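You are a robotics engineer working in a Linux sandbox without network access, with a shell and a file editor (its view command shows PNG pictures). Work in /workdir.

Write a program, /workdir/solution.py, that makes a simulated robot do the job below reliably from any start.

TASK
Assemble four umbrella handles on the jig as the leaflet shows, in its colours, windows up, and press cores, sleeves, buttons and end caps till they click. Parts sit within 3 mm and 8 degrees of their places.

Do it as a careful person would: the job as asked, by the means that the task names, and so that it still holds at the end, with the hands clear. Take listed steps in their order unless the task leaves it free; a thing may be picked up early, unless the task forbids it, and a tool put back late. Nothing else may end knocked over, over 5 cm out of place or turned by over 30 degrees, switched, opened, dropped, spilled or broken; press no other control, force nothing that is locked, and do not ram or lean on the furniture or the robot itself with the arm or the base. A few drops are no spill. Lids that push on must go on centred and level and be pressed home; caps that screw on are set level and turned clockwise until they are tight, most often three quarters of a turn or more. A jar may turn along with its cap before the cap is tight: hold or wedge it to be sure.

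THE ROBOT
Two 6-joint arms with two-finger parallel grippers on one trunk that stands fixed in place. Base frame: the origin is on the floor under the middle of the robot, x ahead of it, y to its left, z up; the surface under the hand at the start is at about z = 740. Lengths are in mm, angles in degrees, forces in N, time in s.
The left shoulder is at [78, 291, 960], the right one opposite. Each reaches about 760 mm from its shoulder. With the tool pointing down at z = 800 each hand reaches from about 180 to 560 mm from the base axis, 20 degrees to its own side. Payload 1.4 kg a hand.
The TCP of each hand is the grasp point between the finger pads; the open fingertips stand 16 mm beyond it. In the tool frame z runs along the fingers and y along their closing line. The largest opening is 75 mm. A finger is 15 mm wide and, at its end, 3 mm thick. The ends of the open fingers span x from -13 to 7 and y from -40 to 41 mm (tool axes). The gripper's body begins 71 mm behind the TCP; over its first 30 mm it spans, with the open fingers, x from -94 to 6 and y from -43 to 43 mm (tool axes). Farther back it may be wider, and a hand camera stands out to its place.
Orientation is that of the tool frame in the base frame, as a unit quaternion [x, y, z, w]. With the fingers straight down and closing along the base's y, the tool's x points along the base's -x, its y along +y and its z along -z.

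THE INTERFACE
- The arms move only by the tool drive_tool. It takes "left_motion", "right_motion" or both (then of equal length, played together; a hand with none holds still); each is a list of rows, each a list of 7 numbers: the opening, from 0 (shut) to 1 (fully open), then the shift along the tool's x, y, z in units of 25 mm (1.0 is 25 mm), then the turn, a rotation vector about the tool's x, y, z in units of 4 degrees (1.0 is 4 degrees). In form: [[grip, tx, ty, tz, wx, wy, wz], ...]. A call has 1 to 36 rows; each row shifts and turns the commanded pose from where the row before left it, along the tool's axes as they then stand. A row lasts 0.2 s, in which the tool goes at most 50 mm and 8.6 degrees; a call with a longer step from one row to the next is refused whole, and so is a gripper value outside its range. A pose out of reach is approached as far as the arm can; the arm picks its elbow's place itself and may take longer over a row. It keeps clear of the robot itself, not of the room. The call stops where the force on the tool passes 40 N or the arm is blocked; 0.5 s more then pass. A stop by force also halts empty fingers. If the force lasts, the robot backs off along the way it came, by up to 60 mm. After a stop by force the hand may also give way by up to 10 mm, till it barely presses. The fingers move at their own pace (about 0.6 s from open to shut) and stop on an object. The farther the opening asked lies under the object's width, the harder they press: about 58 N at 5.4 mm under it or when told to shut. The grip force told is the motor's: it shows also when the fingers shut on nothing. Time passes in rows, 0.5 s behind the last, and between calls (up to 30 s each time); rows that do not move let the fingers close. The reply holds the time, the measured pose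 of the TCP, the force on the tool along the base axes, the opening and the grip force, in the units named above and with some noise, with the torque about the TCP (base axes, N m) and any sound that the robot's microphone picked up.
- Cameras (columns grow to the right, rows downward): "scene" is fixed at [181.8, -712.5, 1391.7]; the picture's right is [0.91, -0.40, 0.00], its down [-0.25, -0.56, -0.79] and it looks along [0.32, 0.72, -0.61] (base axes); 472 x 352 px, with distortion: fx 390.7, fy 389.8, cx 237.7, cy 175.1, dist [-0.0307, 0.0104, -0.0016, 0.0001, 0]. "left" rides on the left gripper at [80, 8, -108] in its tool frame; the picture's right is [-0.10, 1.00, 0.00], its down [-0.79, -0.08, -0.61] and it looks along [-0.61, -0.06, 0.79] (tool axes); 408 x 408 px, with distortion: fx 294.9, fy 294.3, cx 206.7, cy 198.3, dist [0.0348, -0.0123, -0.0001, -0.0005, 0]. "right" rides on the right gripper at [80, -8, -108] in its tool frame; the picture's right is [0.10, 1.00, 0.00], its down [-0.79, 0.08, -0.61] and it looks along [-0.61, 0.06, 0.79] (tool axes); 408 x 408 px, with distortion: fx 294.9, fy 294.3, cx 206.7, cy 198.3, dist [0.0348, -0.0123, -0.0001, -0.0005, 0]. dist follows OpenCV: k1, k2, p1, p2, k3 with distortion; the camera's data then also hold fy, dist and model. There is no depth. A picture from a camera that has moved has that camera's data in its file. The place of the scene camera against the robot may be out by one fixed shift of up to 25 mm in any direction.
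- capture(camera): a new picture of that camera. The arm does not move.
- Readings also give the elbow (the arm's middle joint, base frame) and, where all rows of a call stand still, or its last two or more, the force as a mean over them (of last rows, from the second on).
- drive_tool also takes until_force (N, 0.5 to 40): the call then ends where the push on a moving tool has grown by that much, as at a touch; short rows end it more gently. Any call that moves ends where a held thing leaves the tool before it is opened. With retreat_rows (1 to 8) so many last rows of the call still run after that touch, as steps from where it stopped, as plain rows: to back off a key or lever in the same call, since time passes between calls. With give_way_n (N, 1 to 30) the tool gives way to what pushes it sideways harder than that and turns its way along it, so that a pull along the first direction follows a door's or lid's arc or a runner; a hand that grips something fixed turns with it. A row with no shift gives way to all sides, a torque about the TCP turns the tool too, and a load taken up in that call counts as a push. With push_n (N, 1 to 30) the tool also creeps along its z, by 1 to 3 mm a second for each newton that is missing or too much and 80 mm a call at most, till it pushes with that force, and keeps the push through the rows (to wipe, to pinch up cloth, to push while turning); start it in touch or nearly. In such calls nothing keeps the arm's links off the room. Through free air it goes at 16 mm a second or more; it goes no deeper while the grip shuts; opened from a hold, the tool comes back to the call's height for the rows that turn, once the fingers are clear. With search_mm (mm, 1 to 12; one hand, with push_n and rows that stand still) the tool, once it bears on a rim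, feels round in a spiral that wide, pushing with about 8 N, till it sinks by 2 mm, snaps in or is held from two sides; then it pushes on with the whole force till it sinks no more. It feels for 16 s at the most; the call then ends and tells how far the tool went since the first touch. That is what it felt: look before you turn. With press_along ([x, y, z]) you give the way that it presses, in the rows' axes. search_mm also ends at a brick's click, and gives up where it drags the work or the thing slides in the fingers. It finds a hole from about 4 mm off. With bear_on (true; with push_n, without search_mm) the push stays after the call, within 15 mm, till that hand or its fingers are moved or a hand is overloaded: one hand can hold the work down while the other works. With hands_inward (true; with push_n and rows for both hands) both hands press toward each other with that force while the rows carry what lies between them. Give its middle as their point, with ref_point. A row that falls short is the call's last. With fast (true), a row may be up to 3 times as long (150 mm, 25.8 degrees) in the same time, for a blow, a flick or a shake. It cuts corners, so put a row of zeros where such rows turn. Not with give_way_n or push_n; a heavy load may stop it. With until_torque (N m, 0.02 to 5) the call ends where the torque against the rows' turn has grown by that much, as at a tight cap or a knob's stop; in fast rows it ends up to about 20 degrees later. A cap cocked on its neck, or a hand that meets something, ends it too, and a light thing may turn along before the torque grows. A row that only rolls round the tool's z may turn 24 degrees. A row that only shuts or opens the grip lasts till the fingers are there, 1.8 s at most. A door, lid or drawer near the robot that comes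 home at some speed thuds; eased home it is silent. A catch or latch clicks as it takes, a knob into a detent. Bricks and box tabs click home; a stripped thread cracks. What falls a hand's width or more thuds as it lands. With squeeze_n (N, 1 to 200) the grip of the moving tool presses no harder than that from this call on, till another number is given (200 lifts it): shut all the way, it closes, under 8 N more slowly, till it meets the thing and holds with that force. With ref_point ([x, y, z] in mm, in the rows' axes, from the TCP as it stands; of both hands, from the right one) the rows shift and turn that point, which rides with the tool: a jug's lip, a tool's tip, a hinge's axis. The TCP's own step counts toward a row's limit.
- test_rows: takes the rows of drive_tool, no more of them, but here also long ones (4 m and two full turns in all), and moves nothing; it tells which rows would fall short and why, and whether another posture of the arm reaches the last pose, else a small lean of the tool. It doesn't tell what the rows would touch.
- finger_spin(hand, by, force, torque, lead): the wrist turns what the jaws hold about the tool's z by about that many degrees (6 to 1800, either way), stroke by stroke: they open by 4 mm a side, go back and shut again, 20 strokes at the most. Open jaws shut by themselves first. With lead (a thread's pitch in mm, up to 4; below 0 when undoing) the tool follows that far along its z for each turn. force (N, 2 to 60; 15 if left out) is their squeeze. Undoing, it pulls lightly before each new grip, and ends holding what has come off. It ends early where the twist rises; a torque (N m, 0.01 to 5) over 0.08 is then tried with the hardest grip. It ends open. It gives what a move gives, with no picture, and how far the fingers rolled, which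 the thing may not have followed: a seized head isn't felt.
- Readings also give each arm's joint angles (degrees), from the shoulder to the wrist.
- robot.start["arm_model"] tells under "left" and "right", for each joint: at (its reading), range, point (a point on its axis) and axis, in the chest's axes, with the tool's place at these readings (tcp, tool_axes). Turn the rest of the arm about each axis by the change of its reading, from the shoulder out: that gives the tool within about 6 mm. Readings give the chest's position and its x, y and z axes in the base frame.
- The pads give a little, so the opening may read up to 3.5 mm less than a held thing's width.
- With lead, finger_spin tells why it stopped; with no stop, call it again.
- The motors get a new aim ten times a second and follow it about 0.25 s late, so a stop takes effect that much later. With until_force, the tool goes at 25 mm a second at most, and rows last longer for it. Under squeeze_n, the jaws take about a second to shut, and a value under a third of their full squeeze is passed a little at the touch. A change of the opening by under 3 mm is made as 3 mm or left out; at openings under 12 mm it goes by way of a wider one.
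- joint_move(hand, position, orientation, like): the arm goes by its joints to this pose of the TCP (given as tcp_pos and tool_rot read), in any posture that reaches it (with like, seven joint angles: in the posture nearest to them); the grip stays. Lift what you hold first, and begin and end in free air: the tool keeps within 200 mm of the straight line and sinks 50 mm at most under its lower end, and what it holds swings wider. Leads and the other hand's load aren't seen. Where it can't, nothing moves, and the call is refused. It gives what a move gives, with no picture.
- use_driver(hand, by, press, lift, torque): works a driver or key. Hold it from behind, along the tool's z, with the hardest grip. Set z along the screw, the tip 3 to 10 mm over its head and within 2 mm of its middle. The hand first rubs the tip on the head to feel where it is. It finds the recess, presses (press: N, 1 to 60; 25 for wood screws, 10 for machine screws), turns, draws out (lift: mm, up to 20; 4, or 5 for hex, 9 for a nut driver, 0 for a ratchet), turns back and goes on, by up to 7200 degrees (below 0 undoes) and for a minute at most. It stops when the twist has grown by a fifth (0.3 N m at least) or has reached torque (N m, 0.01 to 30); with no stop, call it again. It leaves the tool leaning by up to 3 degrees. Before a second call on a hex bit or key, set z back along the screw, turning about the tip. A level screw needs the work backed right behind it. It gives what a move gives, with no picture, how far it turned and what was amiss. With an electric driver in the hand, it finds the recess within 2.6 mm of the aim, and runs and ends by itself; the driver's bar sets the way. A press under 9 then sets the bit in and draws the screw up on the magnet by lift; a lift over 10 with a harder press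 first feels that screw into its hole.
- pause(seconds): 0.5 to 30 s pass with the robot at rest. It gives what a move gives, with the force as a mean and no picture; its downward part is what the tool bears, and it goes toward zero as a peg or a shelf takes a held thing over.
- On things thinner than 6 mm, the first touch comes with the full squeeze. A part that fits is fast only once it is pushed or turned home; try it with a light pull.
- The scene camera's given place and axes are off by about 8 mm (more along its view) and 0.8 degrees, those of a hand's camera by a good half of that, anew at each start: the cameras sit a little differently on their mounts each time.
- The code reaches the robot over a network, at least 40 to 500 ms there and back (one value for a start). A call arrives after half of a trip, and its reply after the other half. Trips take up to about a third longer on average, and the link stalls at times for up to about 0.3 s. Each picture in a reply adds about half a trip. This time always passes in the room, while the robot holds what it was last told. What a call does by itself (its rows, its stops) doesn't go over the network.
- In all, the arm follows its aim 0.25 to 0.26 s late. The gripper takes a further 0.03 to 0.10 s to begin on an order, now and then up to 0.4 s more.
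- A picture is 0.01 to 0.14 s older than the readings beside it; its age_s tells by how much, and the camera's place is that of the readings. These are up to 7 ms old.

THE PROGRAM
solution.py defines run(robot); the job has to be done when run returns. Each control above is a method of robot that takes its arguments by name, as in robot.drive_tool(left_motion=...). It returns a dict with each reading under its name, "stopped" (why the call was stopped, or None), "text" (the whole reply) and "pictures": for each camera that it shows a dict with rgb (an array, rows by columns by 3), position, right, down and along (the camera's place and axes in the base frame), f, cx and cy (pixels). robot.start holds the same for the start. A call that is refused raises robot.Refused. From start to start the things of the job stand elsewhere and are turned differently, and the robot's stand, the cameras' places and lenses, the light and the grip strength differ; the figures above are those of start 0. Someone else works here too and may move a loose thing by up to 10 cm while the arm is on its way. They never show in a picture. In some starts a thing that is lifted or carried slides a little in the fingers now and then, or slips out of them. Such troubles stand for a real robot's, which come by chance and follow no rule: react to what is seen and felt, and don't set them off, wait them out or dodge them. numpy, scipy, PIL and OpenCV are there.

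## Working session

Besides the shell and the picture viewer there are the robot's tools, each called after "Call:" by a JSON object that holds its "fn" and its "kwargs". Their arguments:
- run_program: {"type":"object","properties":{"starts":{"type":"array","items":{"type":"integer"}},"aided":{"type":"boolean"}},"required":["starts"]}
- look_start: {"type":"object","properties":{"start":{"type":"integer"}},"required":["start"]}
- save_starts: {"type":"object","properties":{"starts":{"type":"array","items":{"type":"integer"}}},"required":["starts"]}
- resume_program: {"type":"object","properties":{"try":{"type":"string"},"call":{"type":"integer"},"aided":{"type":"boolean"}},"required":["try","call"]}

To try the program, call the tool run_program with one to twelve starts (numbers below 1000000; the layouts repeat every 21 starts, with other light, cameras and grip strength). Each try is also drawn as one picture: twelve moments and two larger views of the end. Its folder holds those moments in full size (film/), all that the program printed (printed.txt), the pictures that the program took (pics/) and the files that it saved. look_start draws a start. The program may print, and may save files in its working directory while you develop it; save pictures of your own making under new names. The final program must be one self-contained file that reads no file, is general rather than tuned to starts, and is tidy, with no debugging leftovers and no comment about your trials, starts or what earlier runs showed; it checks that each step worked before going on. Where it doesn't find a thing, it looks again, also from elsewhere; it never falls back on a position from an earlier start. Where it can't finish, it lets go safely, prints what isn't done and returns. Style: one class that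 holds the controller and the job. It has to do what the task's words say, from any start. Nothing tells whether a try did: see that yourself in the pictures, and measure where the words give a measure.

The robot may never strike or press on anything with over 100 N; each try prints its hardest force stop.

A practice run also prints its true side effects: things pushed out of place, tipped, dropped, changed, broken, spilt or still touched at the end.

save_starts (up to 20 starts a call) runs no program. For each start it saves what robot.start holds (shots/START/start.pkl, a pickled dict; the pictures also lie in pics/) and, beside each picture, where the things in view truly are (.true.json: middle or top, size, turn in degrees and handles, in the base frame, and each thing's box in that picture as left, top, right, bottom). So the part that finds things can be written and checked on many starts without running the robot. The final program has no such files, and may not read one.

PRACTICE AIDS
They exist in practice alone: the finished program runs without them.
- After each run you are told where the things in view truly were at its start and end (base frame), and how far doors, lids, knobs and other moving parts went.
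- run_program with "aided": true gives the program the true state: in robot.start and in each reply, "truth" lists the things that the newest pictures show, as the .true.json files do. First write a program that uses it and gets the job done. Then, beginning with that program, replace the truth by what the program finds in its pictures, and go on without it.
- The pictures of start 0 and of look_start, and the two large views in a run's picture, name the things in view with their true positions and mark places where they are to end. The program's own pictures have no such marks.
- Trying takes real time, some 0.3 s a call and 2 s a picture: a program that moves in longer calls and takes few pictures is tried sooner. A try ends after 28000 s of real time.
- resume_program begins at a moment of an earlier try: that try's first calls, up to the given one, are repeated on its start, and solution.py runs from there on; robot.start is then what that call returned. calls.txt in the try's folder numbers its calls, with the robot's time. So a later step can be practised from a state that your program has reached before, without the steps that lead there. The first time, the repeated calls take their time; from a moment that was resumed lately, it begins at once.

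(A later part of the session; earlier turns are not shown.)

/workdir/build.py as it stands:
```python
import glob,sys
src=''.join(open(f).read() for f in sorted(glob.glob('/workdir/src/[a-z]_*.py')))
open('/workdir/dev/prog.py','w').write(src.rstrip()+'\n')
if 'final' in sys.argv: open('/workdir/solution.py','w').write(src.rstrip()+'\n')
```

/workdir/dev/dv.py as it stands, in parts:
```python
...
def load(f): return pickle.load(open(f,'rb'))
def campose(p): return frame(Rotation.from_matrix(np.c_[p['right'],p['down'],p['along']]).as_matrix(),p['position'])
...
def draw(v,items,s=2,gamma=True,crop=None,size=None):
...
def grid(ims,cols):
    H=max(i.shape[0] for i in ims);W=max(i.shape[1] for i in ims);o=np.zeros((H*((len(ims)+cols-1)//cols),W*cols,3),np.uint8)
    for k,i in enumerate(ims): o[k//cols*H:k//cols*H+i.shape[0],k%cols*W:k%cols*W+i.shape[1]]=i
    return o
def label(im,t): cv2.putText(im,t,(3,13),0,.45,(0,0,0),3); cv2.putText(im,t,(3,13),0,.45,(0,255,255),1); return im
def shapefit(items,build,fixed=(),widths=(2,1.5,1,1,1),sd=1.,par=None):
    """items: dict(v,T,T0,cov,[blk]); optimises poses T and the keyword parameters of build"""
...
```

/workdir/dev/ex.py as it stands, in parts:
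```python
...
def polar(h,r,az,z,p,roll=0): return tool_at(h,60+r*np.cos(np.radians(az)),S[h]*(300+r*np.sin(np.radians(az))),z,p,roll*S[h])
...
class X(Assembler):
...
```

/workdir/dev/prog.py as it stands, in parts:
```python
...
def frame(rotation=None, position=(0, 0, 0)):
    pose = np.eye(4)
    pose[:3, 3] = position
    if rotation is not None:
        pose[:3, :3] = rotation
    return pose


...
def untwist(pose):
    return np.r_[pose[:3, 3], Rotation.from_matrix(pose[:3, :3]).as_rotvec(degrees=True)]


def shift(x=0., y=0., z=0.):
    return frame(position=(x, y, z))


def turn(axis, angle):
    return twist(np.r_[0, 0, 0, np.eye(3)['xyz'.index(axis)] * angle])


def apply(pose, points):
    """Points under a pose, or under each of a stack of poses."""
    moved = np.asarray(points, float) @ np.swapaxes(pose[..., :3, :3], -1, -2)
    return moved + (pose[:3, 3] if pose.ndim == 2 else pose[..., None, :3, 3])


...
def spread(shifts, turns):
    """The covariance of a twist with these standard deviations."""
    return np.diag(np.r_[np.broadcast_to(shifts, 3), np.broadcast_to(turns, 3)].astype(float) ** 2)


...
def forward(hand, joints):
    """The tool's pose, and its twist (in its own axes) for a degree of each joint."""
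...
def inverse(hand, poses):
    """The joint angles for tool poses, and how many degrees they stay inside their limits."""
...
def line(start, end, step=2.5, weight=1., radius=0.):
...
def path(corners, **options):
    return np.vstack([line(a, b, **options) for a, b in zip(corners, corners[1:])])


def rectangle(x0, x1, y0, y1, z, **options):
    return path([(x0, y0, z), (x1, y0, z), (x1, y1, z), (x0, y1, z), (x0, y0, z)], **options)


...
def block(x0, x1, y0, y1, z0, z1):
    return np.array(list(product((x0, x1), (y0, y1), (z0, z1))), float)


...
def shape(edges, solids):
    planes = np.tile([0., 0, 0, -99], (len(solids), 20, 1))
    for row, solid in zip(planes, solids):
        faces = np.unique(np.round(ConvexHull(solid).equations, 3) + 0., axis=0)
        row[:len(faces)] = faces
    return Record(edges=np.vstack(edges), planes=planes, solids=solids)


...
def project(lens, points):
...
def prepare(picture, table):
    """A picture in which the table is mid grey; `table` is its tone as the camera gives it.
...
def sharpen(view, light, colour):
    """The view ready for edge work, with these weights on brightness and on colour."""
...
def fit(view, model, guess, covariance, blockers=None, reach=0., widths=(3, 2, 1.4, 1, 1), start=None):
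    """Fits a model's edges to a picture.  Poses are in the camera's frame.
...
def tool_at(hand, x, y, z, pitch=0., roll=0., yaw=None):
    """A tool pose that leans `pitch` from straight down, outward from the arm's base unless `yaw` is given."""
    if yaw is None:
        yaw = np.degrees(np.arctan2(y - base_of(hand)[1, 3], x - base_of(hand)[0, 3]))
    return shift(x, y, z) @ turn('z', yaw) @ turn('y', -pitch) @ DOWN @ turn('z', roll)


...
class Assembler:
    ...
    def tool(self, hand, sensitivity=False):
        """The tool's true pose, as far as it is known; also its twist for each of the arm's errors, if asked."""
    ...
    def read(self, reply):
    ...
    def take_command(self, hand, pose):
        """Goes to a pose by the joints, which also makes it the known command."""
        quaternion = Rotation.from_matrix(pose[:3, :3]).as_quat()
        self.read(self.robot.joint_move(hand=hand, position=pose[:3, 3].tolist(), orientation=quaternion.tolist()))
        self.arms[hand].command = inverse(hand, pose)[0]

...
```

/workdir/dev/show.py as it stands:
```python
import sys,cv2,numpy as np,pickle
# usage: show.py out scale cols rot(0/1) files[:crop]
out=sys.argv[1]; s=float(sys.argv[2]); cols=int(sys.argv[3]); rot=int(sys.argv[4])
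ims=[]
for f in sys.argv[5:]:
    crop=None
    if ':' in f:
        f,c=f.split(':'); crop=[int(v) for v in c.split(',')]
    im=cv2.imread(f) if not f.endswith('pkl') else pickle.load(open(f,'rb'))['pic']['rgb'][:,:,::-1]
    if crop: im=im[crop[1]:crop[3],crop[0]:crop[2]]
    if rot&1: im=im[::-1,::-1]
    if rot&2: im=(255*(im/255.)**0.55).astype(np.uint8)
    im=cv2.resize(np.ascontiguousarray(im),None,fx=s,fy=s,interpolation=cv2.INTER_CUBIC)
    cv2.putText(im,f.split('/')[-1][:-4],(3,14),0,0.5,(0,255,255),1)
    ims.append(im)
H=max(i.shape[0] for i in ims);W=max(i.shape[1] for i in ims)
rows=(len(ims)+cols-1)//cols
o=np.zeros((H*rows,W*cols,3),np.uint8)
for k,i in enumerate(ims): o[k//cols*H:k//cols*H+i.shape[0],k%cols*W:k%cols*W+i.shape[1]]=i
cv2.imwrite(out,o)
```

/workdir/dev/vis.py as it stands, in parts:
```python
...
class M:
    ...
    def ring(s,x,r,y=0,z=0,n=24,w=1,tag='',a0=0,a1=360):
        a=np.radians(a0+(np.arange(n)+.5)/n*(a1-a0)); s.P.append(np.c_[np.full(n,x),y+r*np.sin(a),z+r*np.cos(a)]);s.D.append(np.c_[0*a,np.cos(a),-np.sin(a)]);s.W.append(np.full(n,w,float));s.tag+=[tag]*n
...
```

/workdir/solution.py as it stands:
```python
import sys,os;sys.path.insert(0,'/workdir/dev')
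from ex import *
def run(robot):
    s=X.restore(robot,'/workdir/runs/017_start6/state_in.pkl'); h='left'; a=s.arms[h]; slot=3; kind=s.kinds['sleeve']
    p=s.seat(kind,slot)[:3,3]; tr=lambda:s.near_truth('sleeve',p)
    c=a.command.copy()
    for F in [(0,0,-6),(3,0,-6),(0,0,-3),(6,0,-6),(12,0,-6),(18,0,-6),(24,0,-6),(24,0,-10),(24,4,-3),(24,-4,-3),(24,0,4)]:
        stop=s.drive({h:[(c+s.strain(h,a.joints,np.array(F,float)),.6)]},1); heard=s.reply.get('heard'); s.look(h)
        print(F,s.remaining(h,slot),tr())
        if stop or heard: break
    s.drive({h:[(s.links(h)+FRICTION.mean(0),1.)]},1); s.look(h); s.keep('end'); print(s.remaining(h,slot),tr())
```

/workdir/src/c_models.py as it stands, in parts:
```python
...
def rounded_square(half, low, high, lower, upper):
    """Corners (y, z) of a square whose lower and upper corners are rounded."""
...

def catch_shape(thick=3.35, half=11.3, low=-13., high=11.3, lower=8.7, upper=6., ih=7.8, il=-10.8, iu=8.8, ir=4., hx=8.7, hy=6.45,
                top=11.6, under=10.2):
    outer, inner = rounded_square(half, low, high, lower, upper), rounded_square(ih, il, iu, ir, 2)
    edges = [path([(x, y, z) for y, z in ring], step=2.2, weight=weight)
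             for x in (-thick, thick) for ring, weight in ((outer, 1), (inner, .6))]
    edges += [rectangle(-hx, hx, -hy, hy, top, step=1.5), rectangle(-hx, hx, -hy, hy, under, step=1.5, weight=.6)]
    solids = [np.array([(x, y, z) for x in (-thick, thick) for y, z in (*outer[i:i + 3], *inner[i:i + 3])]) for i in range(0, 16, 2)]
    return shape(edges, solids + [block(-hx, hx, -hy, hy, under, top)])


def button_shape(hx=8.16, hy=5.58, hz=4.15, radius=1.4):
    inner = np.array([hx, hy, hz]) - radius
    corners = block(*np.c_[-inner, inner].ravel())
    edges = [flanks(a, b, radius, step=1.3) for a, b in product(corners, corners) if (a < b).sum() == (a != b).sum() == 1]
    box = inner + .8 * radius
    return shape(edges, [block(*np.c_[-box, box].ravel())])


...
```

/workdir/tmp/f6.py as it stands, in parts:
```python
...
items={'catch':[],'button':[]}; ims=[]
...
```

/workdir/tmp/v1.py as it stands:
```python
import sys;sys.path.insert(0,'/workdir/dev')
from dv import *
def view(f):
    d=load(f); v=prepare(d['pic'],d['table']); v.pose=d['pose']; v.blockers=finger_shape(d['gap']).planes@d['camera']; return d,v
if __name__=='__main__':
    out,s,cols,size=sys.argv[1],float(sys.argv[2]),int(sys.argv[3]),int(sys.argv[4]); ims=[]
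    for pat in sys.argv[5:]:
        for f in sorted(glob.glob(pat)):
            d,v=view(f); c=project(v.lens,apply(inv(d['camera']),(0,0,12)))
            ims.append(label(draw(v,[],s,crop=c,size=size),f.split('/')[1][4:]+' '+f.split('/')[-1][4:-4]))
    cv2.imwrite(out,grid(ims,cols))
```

View /workdir/tmp/a.png

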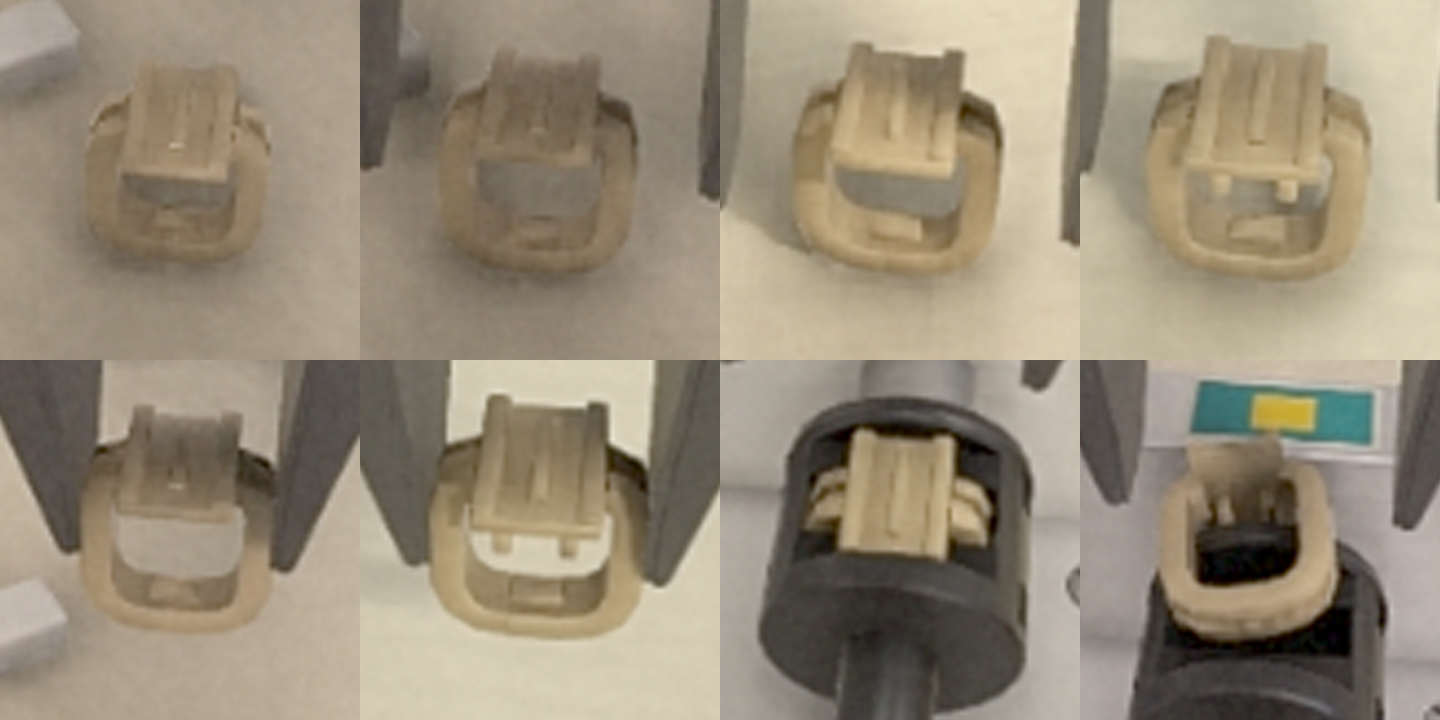

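```bash
cd /workdir && ls tmp/*.py | tr '\n' ' '; cat tmp/f6.py; python - <<'E'
import pickle
D=pickle.load(open('/workdir/tmp/small.pkl','rb')); print(len(D)); d=D[0]; print({k:(type(v).__name__ if k not in('t','truth') else v) for k,v in (d.items() if isinstance(d,dict) else enumerate(d))})
E
```

```text
tmp/c1.py tmp/c4.py tmp/col.py tmp/f1.py tmp/f2.py tmp/f3.py tmp/f4.py tmp/f5.py tmp/f6.py tmp/f7.py tmp/f8.py tmp/f9.py tmp/j1.py tmp/m1.py tmp/m2.py tmp/s1.py tmp/s2.py tmp/t.py tmp/v1.py tmp/v2.py tmp/v3.py tmp/v4.py tmp/v5.py import sys;sys.path.insert(0,'/workdir/dev')
from dv import *
O=load('/workdir/tmp/small.pkl'); K=part_kinds()
def colour_mask(v,colour):
    if colour=='beige':
        y=v.tone[...,2]; bg=cv2.medianBlur(np.clip(y*400+20,20,50).astype(np.uint8),61).astype(np.float32)/400-.05
        t=v.tone.copy(); t[...,2]-=bg; t[...,1]-=.5*bg
        return painted(t,colour)
    return painted(v.tone,colour)
def recognise(v,kind,mask,pixel,floor,w):
    ys,xs=np.nonzero(mask); size=int(2.2*max(np.ptp(xs),np.ptp(ys)))+10; win=np.array([int(pixel[0]-size/2),int(pixel[1]-size/2),size])
    m=np.zeros((size,size),bool); m[ys-win[1],xs-win[0]]=True; C=inv(v.pose); H=[]
    def iou(T): 
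        s=silhouette(v,T,kind.shape,win); return (s&m).sum()/(s|m).sum(),s
    for ri,rest in enumerate(kind.rests):
        p=on_level(v,pixel,floor+rest[2,3])[0]
        for yaw in range(0,180 if (ri==0 or len(kind.symmetries)>2) else 360,15):
            T=C@shift(p[0],p[1],floor)@turn('z',yaw)@rest; s=iou(T)[1]
            if not s.any(): continue
            yy,xx=np.nonzero(s); d=(pixel-win[:2]-[xx.mean(),yy.mean()])*T[2,3]/v.lens['f']; T=shift(*d)@T
            H.append((iou(T)[0],ri,T))
    H.sort(key=lambda h:-h[0]); R=[]; vs=sharpen(v,*w)
    for i0,ri,T in H[:5]:
        A=adjoint(inv(frame((v.pose@T)[:3,:3]))); cov=A@spread([6,6,2.5],[1.5,1.5,10])@A.T
        r=fit(vs,kind.shape,T,cov,widths=(2.5,2,1.4,1,1)); r.iou=iou(r.pose)[0]; r.rest=ri; r.T0=T; r.cov=cov; r.v=vs; r.score=r.iou+.4*r.quality; R.append(r)
    return max(R,key=lambda r:r.score)
items={'catch':[],'button':[]}; ims=[]
for o in O:
    t=o['t']; k=t['name'].split()[-1]; col=t['name'].split()[0]; v=prepare(o['pic'],o['table']); v.pose=o['pose']; v.blockers=o['blockers']
    B=[b for b in blobs(v,colour_mask(v,col),746) if norm(b.pixel-o['u'])<30 and 60<b.area<900]
    if not B: print('none',o['s'],t['name'],t['centre'],o['z']); continue
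    b=min(B,key=lambda b:norm(b.pixel-o['u'])); t0=time.time()
    r=recognise(v,K[k],b.mask,b.pixel,t['foot_top_z'][0],(.35,3.5) if col in('beige','white') else (.7,1)); T=v.pose@r.pose
    ye=(np.degrees(np.arctan2(T[1,0],T[0,0]))-t['yaw']+90)%180-90; tilt=np.degrees(np.arccos(abs(T[2,2])))
    bad=abs(tilt-min(t['tilt'],180-t['tilt']))>10 or (t['tilt']==0 and abs(ye)>5) or r.iou<.7
    if bad: print(o['s'],t['name'],t['centre'],t['tilt'],'z%.0f area %.0f iou %.2f Q %.2f rest %d yaw err %.1f'%(o['z'],b.area,r.iou,r.quality,r.rest,ye),T[:3,3]-t['centre'],'%.2fs'%(time.time()-t0))
    else: items[k].append(dict(v=r.v,T=r.pose,T0=r.T0,cov=r.cov,iou=r.iou,Q=r.quality,ye=ye if t['tilt']==0 else 0,dz=T[2,3]-t['centre'][2],o=o))
for k,I in items.items(): print(k,len(I),*['%s %.2f+-%.2f'%(n,np.mean([d[n] for d in I]),np.std([d[n] for d in I])) for n in('iou','Q','ye','dz')])
if 'fit' in sys.argv:
    I=[d for d in items['catch'] if d['o']['z']<215]; par,_=shapefit(I,catch_shape,fixed=('half','low'),widths=(1.5,1.2,1,1,1))
    cv2.imwrite('/workdir/tmp/a.png',grid([draw(d['v'],[(d['T'],catch_shape(**par))],s=d['T'][2,3]/45,size=200,gamma=False) for d in I[::2][:24]],8))
    I=[d for d in items['button'] if d['o']['z']<215]; par,_=shapefit(I,button_shape,fixed=('hy',),widths=(1.5,1.2,1,1,1))
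186
{'s': 'int', 'f': 'str', 't': {'name': 'beige catch', 'centre': [322.0, 145.0, 753.0], 'size': [17.0, 23.0, 26.0], 'yaw': 174.0, 'tilt': 0, 'foot_top_z': [740.0, 766.0]}, 'pic': 'dict', 'pose': 'ndarray', 'blockers': 'ndarray', 'table': 'ndarray', 'u': 'ndarray', 'z': 'float64', 'jig': 'ndarray', 'camera': 'ndarray', 'gap': 'float'}
```

```bash
cd /workdir && python - <<'E'
p='src/c_models.py'; s=open(p).read()
a=s.index('def catch_shape'); b=s.index('def button_shape')
s=s[:a]+'''def catch_shape(thick=3.35, half=11.3, low=-13., high=11.3, lower=8.7, upper=6., ih=7.8, il=-10.8, iu=8.8, ir=4., hx=8.6, hy=6.45,
                top=11.8, under=10.6, rib=13.):
    outer, inner = rounded_square(half, low, high, lower, upper), rounded_square(ih, il, iu, ir, 2)
    edges = [path([(x, y, z) for y, z in ring], step=2.2, weight=weight)
             for x in (-thick, thick) for ring, weight in ((outer, 1), (inner, .6))]
    edges += [line((-hx, y, rib), (hx, y, rib), step=1.8) for y in (-hy, hy)] + [rectangle(-hx, hx, -hy, hy, under, step=1.8, weight=.7)]
    edges += [line((x, 1.8 - hy, top), (x, hy - 1.8, top), step=1.3, weight=weight) for x in (-hx, hx) for weight in (.7,)]
    solids = [np.array([(x, y, z) for x in (-thick, thick) for y, z in (*outer[i:i + 3], *inner[i:i + 3])]) for i in range(0, 16, 2)]
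    return shape(edges, solids + [block(-hx, hx, -hy, hy, under, top)])


'''+s[b:]
open(p,'w').write(s)
E
python build.py; cat > tmp/f10.py <<'E'
from v1 import *
O=load('/workdir/tmp/small.pkl'); m=catch_shape(); W=(float(sys.argv[1]),float(sys.argv[2])); I=[]
def add(v,P,sh,tag):
    v=sharpen(v,*W); T0=inv(v.pose)@P; cov=spread(sh,[.4,.4,2]); r=fit(v,m,T0,cov,reach=14 if sh[0]>2 else 0)
    if r.quality>.4: I.append(dict(v=v,T=r.pose,T0=T0,cov=cov,tag=tag))
for o in O:
    t=o['t']
    if 'catch' in t['name'] and t['tilt']==0 and o['z']<200:
        v=prepare(o['pic'],o['table']); v.pose=o['pose']; v.blockers=o['blockers']; add(v,shift(*t['centre'])@turn('z',t['yaw']),[5,5,1],'far')
for st in (0,6,12):
    for f in sorted(glob.glob(f'runs/016_start{st}/cap_*catch*'))[:9]:
        d,v=view(f); tool=d['pose']@inv(d['camera'])
        if 'thing' in d: P=d['thing']; P=shift(*P[:2,3],753)@turn('z',np.degrees(np.arctan2(P[1,0],P[0,0]))); add(v,P,[1,1,1],'loc'); continue
        if '019' in f: Q=tool@d['grip']; G=inv(tool)@shift(*Q[:3,3])@frame(P[:3,:3])@turn('y',-.3)
        add(v,tool@G,[1,1,1],'hand')
print(len(I))
par,_=shapefit(I,catch_shape,fixed=('half',),widths=(1.5,1.2,1,1,1,1))
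m=catch_shape(**par)
for tag in ('far','loc','hand'):
    E=np.array([np.r_[untwist(inv(d['T0'])@r.pose),r.quality] for d in I if d['tag']==tag for r in [fit(d['v'],m,d['T'],spread(3,8),widths=(1.4,1,1))]])
    print(tag,len(E),E.mean(0),E.std(0))
cv2.imwrite('/workdir/tmp/a.png',grid([draw(d['v'],[(d['T'],m)],s=d['T'][2,3]/32,size=260,gamma=False) for d in I[-27::2][:12]],6))
E
python tmp/f10.py .35 3.5; python tmp/f10.py .7 2.5
```

```text
44
thick=3.41, half=11.30, low=-12.89, high=11.55, lower=8.57, upper=5.78, ih=7.79, il=-10.39, iu=8.64, ir=4.77, hx=8.95, hy=6.37, top=10.79, under=10.18, rib=12.82
  sd [0.02 0.23 0.21 0.14 0.14 0.03 0.23 0.23 0.22 0.03 0.02 0.2  0.21 0.22]
  Q [0.56 0.58 0.67 0.73]
far 18 [ 1.56  0.31 -0.8   0.25 -0.35  0.22  0.57] [5.05 4.94 1.53 1.21 0.87 0.99 0.06]
loc 9 [-0.25 -0.04  0.76 -0.3  -0.58 -0.3   0.61] [0.22 0.02 0.38 0.58 0.97 0.4  0.03]
hand 17 [-1.39 -0.11  1.44 -0.36 -0.75  0.6   0.55] [1.29 0.17 1.17 0.87 0.5  1.37 0.06]
45
thick=3.27, half=11.30, low=-12.86, high=11.81, lower=8.38, upper=5.94, ih=7.56, il=-9.58, iu=8.72, ir=4.92, hx=8.63, hy=6.32, top=11.34, under=9.97, rib=12.70
  sd [0.02 0.22 0.21 0.12 0.14 0.03 0.23 0.23 0.21 0.03 0.02 0.2  0.2  0.21]
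  Q [0.62 0.64 0.72 0.75]
far 18 [ 1.61  0.37  0.02  0.2  -0.25  0.24  0.6 ] [5.18 5.22 1.55 0.87 0.73 0.75 0.04]
loc 9 [-0.18 -0.01  0.51 -0.03 -0.03 -0.11  0.64] [0.15 0.03 0.46 0.52 0.38 0.37 0.03]
hand 18 [ 0.1  -0.07  0.05 -0.39  0.07  0.4   0.64] [0.37 0.07 0.48 0.66 0.37 0.52 0.02]
```

View /workdir/tmp/a.png

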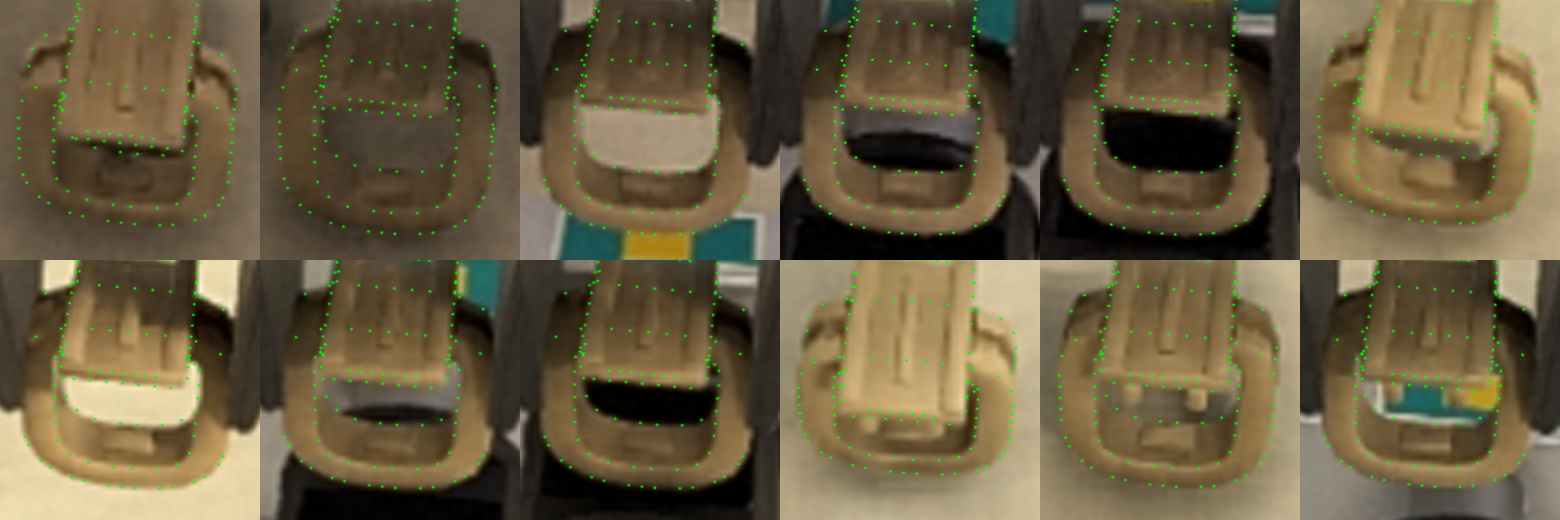

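```bash
cd /workdir && python - <<'E'
p='src/c_models.py'; s=open(p).read()
a=s.index('def catch_shape'); b=s.index('def button_shape')
s=s[:a]+'''def catch_shape(thick=3.27, half=11.3, low=-12.86, high=11.8, lower=8.38, upper=5.94, ih=7.56, il=-9.58, iu=8.72, ir=4.92, hx=8.63, hy=6.32,
                top=11.34, under=9.97, rib=12.7):
    outer, inner = rounded_square(half, low, high, lower, upper), rounded_square(ih, il, iu, ir, 2)
    edges = [path([(x, y, z) for y, z in ring[:-1]], step=2.2, weight=weight)
             for x in (-thick, thick) for ring, weight in ((outer, 1), (inner, .6))]
    edges += [line((-hx, y, rib), (hx, y, rib), step=1.8) for y in (-hy, hy)] + [rectangle(-hx, hx, -hy, hy, under, step=1.8, weight=.7)]
    edges += [line((x, 1.8 - hy, top), (x, hy - 1.8, top), step=1.3, weight=.7) for x in (-hx, hx)]
    solids = [np.array([(x, y, z) for x in (-thick, thick) for y, z in (*outer[i:i + 3], *inner[i:i + 3])]) for i in range(0, 16, 2)]
    return shape(edges, solids + [block(-hx, hx, -hy, hy, under, top)])


'''+s[b:]
open(p,'w').write(s)
E
python build.py; python dev/show.py tmp/a.png 1 3 0 runs/016_start3/cap_003* runs/016_start3/film/09* runs/016_start3/film/11*; cat runs/016_start3/printed.txt | tail -3; sed -n 37,50p runs/016_start3/calls.txt | tr '\n' ';'
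```

```text
  File "/workdir/dev/prog.py", line 875, in move
    raise RuntimeError('the arm met something on its way')
RuntimeError: the arm met something on its way
37 48.9 s drive_tool;38 49.0 s capture;39 50.4 s drive_tool;40 50.4 s capture;41 52.1 s drive_tool;42 52.1 s capture;43 53.2 s drive_tool;44 54.2 s drive_tool;45 55.1 s drive_tool;46 56.1 s drive_tool;47 57.1 s drive_tool;48 58.1 s drive_tool;49 59.6 s drive_tool;50 61.8 s drive_tool;
```

View /workdir/tmp/a.png

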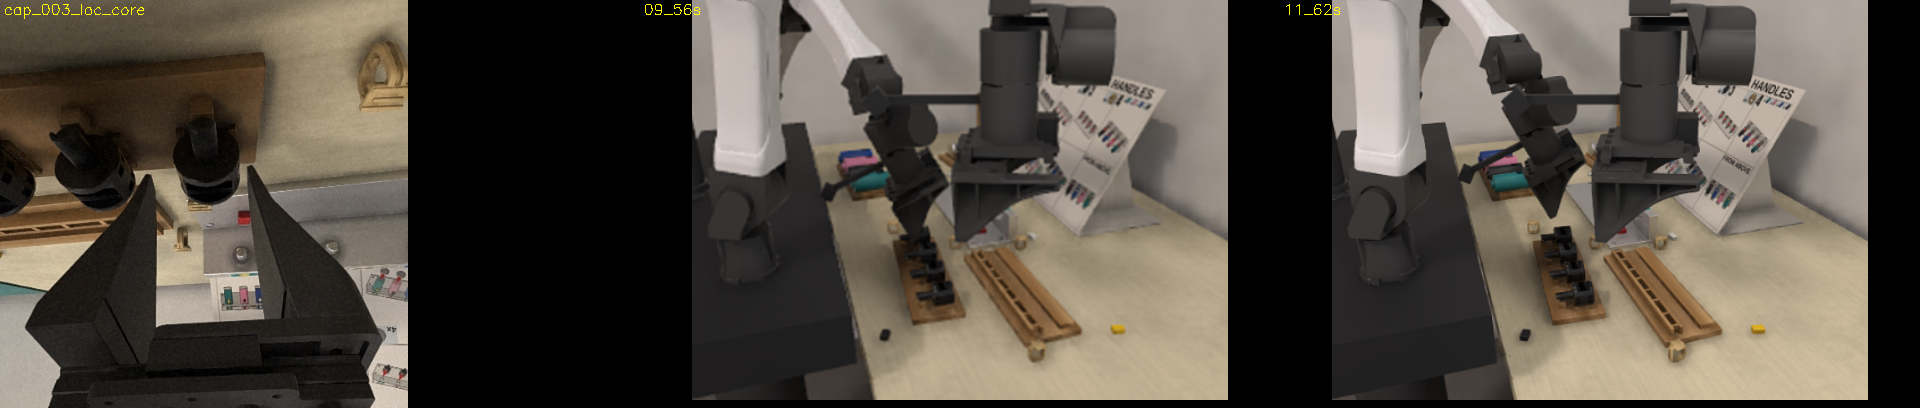

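```bash
cd /workdir && cat > tmp/v6.py <<'E'
from v1 import *
ims=[]
for s in (0,3,6,9,13,17):
    p=load(f'shots/{s}/start.pkl')['pictures']['scene']; C=inv(campose(p)); im=np.ascontiguousarray(cv2.resize((255*(p['rgb'][:,:,::-1]/255.)**.55).astype(np.uint8),None,fx=1.3,fy=1.3))
    for e in [line((170,-450,833),(170,450,833),step=20),line((170,-450,833),(-50,-450,833),step=20),line((170,-450,740),(170,450,740),step=20),line((60,-300,833),(60,-300,960),step=20)]:
        for u in project(p,apply(C,e[:,:3])): cv2.circle(im,tuple((u*1.3).astype(int)),1,(0,255,0),-1)
    ims.append(label(im[60:,:480].copy(),str(s)+str(np.round(p['position']))))
cv2.imwrite('tmp/a.png',grid(ims,3))
E
python tmp/v6.py
```

```text
(no output)
```

View /workdir/tmp/a.png

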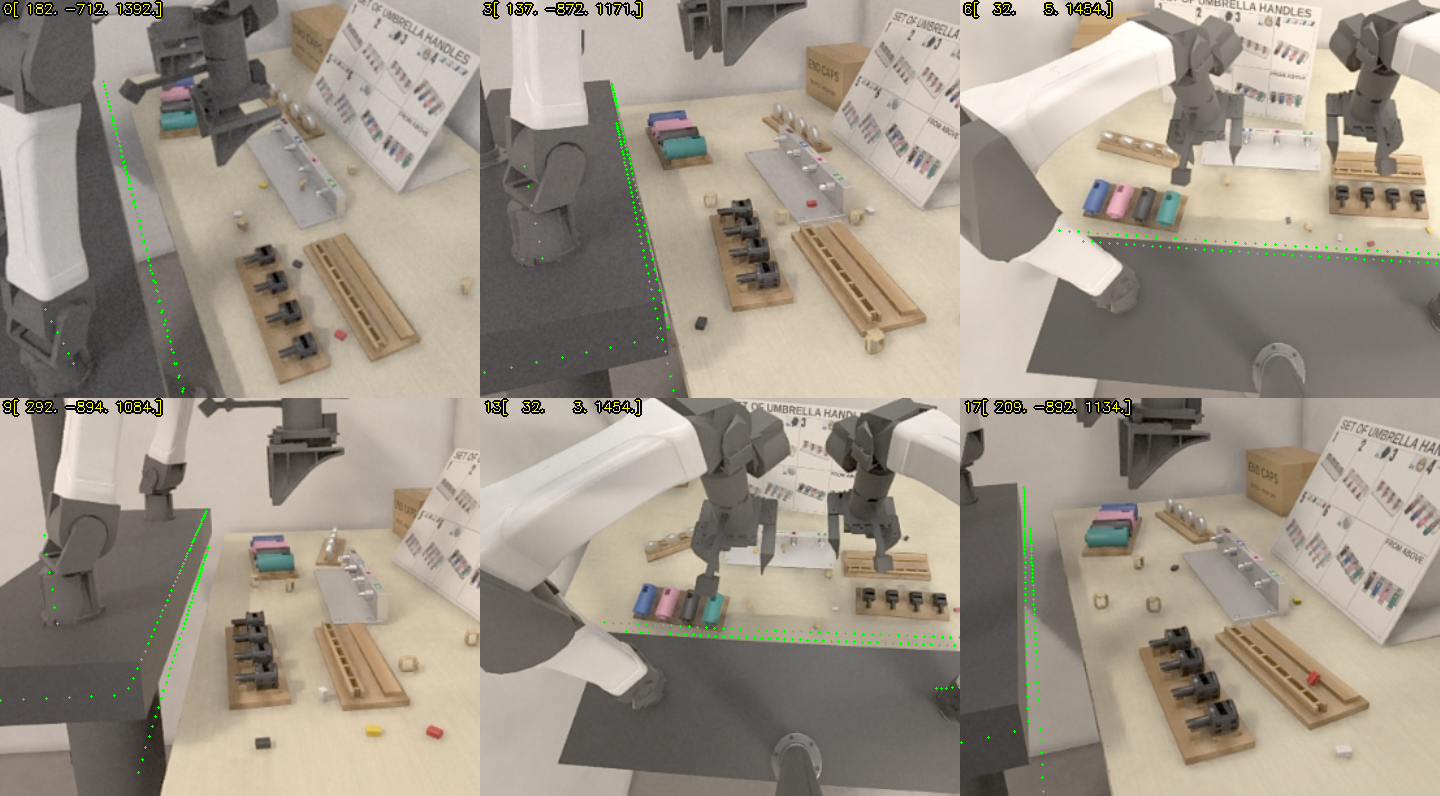

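```bash
cd /workdir && cat > solution.py <<'E'
import sys,os,re;sys.path.insert(0,'/workdir/dev')
from ex import *
def test(s,h,poses):
    P=[forward(h,s.arms[h].command)[0]]+poses
    rows=[[.5,*(untwist(inv(a)@b)/[25,25,25,4,4,4]).tolist()] for a,b in zip(P,P[1:])]
    return s.robot.r.test_rows(**{h+'_motion':rows})
def run(robot):
    s=X(robot); h='right'
    for g in HANDS: s.take_command(g,polar(g,270,0,980,0))
    r=test(s,h,[tool_at(h,300,-100,900,30,yaw=0),tool_at(h,300,-100,750,30,yaw=0)]); print({k:v for k,v in r.items() if k!='pictures'})
    print(test(s,h,[tool_at(h,400,-100,900,0,yaw=0)]))
    out=[]; rng=np.random.default_rng(int(os.getcwd().split('start')[-1])); t0=time.time()
    while len(out)<260:
        x,y,z,p,yaw=rng.uniform(200,330),rng.uniform(-450,0),rng.uniform(755,800),rng.uniform(-25,45),rng.uniform(-100,100)
        T=tool_at(h,x,y,z,p,yaw=yaw); q,room=inverse(h,T)
        cam=apply(T,(90,0,-115))
        if room<2 or inverse(h,shift(z=60)@T)[1]<-3 or cam[0]>215 or cam[0]<130: continue
        r=test(s,h,[shift(70,0,90)@T,shift(z=40)@T,T]); out.append((T,q,r['text']))
    pickle.dump(out,open('tests.pkl','wb')); print(time.time()-t0)
E
```

```text
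(no output)
```

Call:
{"fn": "run_program", "kwargs": {"starts": [3,6], "aided": true}}

```text
start 3: the program ran to its end; ended at 21 s after 264 calls; force stops 0; side effects: none; picture: runs/019_start3/film.png
truly, at the start (base frame, mm): beige catch middle [382.0, -437.0, 753.0], turned -85.0 degrees; beige catch middle [486.0, -165.0, 753.0], turned 92.0 degrees; beige catch middle [287.0, -27.0, 753.0], turned 81.0 degrees; beige catch middle [378.0, -124.0, 753.0], turned 81.0 degrees; sprung core middle [309.0, -106.0, 767.0], turned 175.0 degrees; sprung core middle [303.0, -168.0, 767.0], turned 175.0 degrees; sprung core middle [297.0, -230.0, 767.0], turned 175.0 degrees; sprung core middle [291.0, -291.0, 767.0], turned 175.0 degrees; black grip sleeve middle [277.0, 247.0, 770.0], turned -178.0 degrees; blue grip sleeve middle [273.0, 371.0, 770.0], turned -178.0 degrees; pink grip sleeve middle [275.0, 309.0, 770.0], turned -178.0 degrees; teal grip sleeve middle [279.0, 185.0, 770.0], turned -178.0 degrees; red button middle [440.0, -94.0, 752.0], turned -6.0 degrees; white button middle [525.0, -135.0, 744.0], turned 97.0 degrees; black button middle [211.0, -330.0, 744.0], turned 62.0 degrees; yellow button middle [511.0, -423.0, 744.0], turned 164.0 degrees
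truly, at the end (base frame, mm): beige catch middle [382.0, -437.0, 753.0], turned -85.0 degrees; beige catch middle [486.0, -165.0, 753.0], turned 92.0 degrees; beige catch middle [287.0, -27.0, 753.0], turned 81.0 degrees; beige catch middle [378.0, -124.0, 753.0], turned 81.0 degrees; sprung core middle [309.0, -106.0, 767.0], turned 175.0 degrees; sprung core middle [303.0, -168.0, 767.0], turned 175.0 degrees; sprung core middle [297.0, -230.0, 767.0], turned 175.0 degrees; sprung core middle [291.0, -291.0, 767.0], turned 175.0 degrees; black grip sleeve middle [277.0, 247.0, 770.0], turned -178.0 degrees; blue grip sleeve middle [273.0, 371.0, 770.0], turned -178.0 degrees; pink grip sleeve middle [275.0, 309.0, 770.0], turned -178.0 degrees; teal grip sleeve middle [279.0, 185.0, 770.0], turned -178.0 degrees; red button middle [440.0, -94.0, 752.0], turned -6.0 degrees; white button middle [525.0, -135.0, 744.0], turned 97.0 degrees; black button middle [211.0, -330.0, 744.0], turned 62.0 degrees; yellow button middle [511.0, -423.0, 744.0], turned 164.0 degrees

start 6: the program ran to its end; ended at 81 s after 264 calls; force stops 0; side effects: none; picture: runs/019_start6/film.png
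truly, at the start (base frame, mm): beige catch middle [285.0, -432.0, 753.0], turned 160.0 degrees; beige catch middle [614.0, -215.0, 753.0], turned 101.0 degrees; beige catch middle [350.0, 148.0, 753.0], turned 65.0 degrees; beige catch middle [242.0, -58.0, 753.0], turned 148.0 degrees; sprung core middle [320.0, -139.0, 767.0], turned -180.0 degrees; sprung core middle [320.0, -201.0, 767.0], turned -180.0 degrees; sprung core middle [320.0, -263.0, 767.0], turned -180.0 degrees; sprung core middle [320.0, -325.0, 767.0], turned -180.0 degrees; black grip sleeve middle [266.0, 342.0, 770.0], turned 174.0 degrees; blue grip sleeve middle [278.0, 465.0, 770.0], turned 174.0 degrees; pink grip sleeve middle [272.0, 404.0, 770.0], turned 174.0 degrees; teal grip sleeve middle [260.0, 280.0, 770.0], turned 174.0 degrees; red button middle [214.0, -207.0, 744.0], turned -72.0 degrees; white button middle [225.0, -133.0, 744.0], turned 170.0 degrees; black button middle [260.0, -10.0, 744.0], turned 13.0 degrees; yellow button middle [256.0, -351.0, 744.0], turned -152.0 degrees
truly, at the end (base frame, mm): beige catch middle [285.0, -432.0, 753.0], turned 160.0 degrees; beige catch middle [614.0, -215.0, 753.0], turned 101.0 degrees; beige catch middle [350.0, 148.0, 753.0], turned 65.0 degrees; beige catch middle [242.0, -58.0, 753.0], turned 148.0 degrees; sprung core middle [320.0, -139.0, 767.0], turned -180.0 degrees; sprung core middle [320.0, -201.0, 767.0], turned -180.0 degrees; sprung core middle [320.0, -263.0, 767.0], turned -180.0 degrees; sprung core middle [320.0, -325.0, 767.0], turned -180.0 degrees; black grip sleeve middle [266.0, 342.0, 770.0], turned 174.0 degrees; blue grip sleeve middle [278.0, 465.0, 770.0], turned 174.0 degrees; pink grip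 sleeve middle [272.0, 404.0, 770.0], turned 174.0 degrees; teal grip sleeve middle [260.0, 280.0, 770.0], turned 174.0 degrees; red button middle [214.0, -207.0, 744.0], turned -72.0 degrees; white button middle [225.0, -133.0, 744.0], turned 170.0 degrees; black button middle [260.0, -10.0, 744.0], turned 13.0 degrees; yellow button middle [256.0, -351.0, 744.0], turned -152.0 degrees
```

```bash
cd /workdir && cat runs/019_start3/out.txt | cut -c1-900; python - <<'E'
import pickle,re,collections
for s in (3,6):
    O=pickle.load(open(f'/workdir/runs/019_start{s}/tests.pkl','rb'))
    c=collections.Counter(re.sub(r'[-\d.]+','#',o[2].split('\n')[0])[:230] for o in O)
    for k,n in c.most_common(6): print(s,n,k)
E
```

```text
{'stopped': None, 'text': "right hand would fall short: row 2 (row 2: the arm would meet the robot's body; short by 61.0 mm and 0.0 degrees; no clear posture reaches the last pose from here; it does with the tool turned by [0.0, 15.0, 0.0] degrees about the base axes)", 'right hand would fall short': "row 2 (row 2: the arm would meet the robot's body; short by 61.0 mm and 0.0 degrees; no clear posture reaches the last pose from here; it does with the tool turned by [0.0, 15.0, 0.0] degrees about the base axes)", 'truth': [{'name': 'beige catch', 'centre': [382.0, -437.0, 753.0], 'size': [17.0, 23.0, 26.0], 'yaw': -85.0, 'tilt': 0, 'foot_top_z': [740.0, 766.0]}, {'name': 'beige catch', 'centre': [486.0, -165.0, 753.0], 'size': [17.0, 23.0, 26.0], 'yaw': 92.0, 'tilt': 0, 'foot_top_z': [740.0, 766.0]}, {'name': 'beige catch', 'centre': [287.0, -27.0, 753.0], 'size': [17.0, 23.0, 26.0], 'yaw
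{'stopped': None, 'text': 'every row is in reach', 'every row is in reach': '', 'truth': [{'name': 'beige catch', 'centre': [382.0, -437.0, 753.0], 'size': [17.0, 23.0, 26.0], 'yaw': -85.0, 'tilt': 0, 'foot_top_z': [740.0, 766.0]}, {'name': 'beige catch', 'centre': [486.0, -165.0, 753.0], 'size': [17.0, 23.0, 26.0], 'yaw': 92.0, 'tilt': 0, 'foot_top_z': [740.0, 766.0]}, {'name': 'beige catch', 'centre': [287.0, -27.0, 753.0], 'size': [17.0, 23.0, 26.0], 'yaw': 81.0, 'tilt': 0, 'foot_top_z': [740.0, 766.0]}, {'name': 'beige catch', 'centre': [378.0, -124.0, 753.0], 'size': [17.0, 23.0, 26.0], 'yaw': 81.0, 'tilt': 0, 'foot_top_z': [740.0, 766.0]}, {'name': 'sprung core', 'centre': [309.0, -106.0, 767.0], 'size': [34.0, 34.0, 54.0], 'yaw': 175.0, 'tilt': 90, 'foot_top_z': [750.0, 784.0]}, {'name': 'sprung core', 'centre': [303.0, -168.0, 767.0], 'size': [34.0, 34.0, 54.0], 'yaw': 175.0, 'ti
34.01092982292175
3 171 every row is in reach
3 47 right hand would fall short: row # (row #: the arm would meet the robot's body; short by # mm and # degrees; no clear posture reaches the last pose from here; it does with the tool turned by [#, #, #] degrees about the base axes)
3 36 right hand would fall short: row #, # (row #: the arm would meet the robot's body; short by # mm and # degrees; no clear posture reaches the last pose from here; it does with the tool turned by [#, #, #] degrees about the base axe
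3 5 right hand would fall short: row #, # (row #: the arm would meet the robot's body; short by # mm and # degrees; no clear posture reaches the last pose from here)
3 1 right hand would fall short: row # (row #: the arm would meet the robot's body; short by # mm and # degrees; another posture of the arm reaches the last pose)
6 181 every row is in reach
6 38 right hand would fall short: row # (row #: the arm would meet the robot's body; short by # mm and # degrees; no clear posture reaches the last pose from here; it does with the tool turned by [#, #, #] degrees about the base axes)
6 34 right hand would fall short: row #, # (row #: the arm would meet the robot's body; short by # mm and # degrees; no clear posture reaches the last pose from here; it does with the tool turned by [#, #, #] degrees about the base axe
6 5 right hand would fall short: row #, # (row #: the arm would meet the robot's body; short by # mm and # degrees; no clear posture reaches the last pose from here)
6 1 right hand would fall short: row # (row #: the arm would meet the robot's body; short by # mm and # degrees; another posture of the arm reaches the last pose)
6 1 right hand would fall short: row #, # (row #: the arm would meet the robot's body; short by # mm and # degrees; another posture of the arm reaches the last pose)
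```

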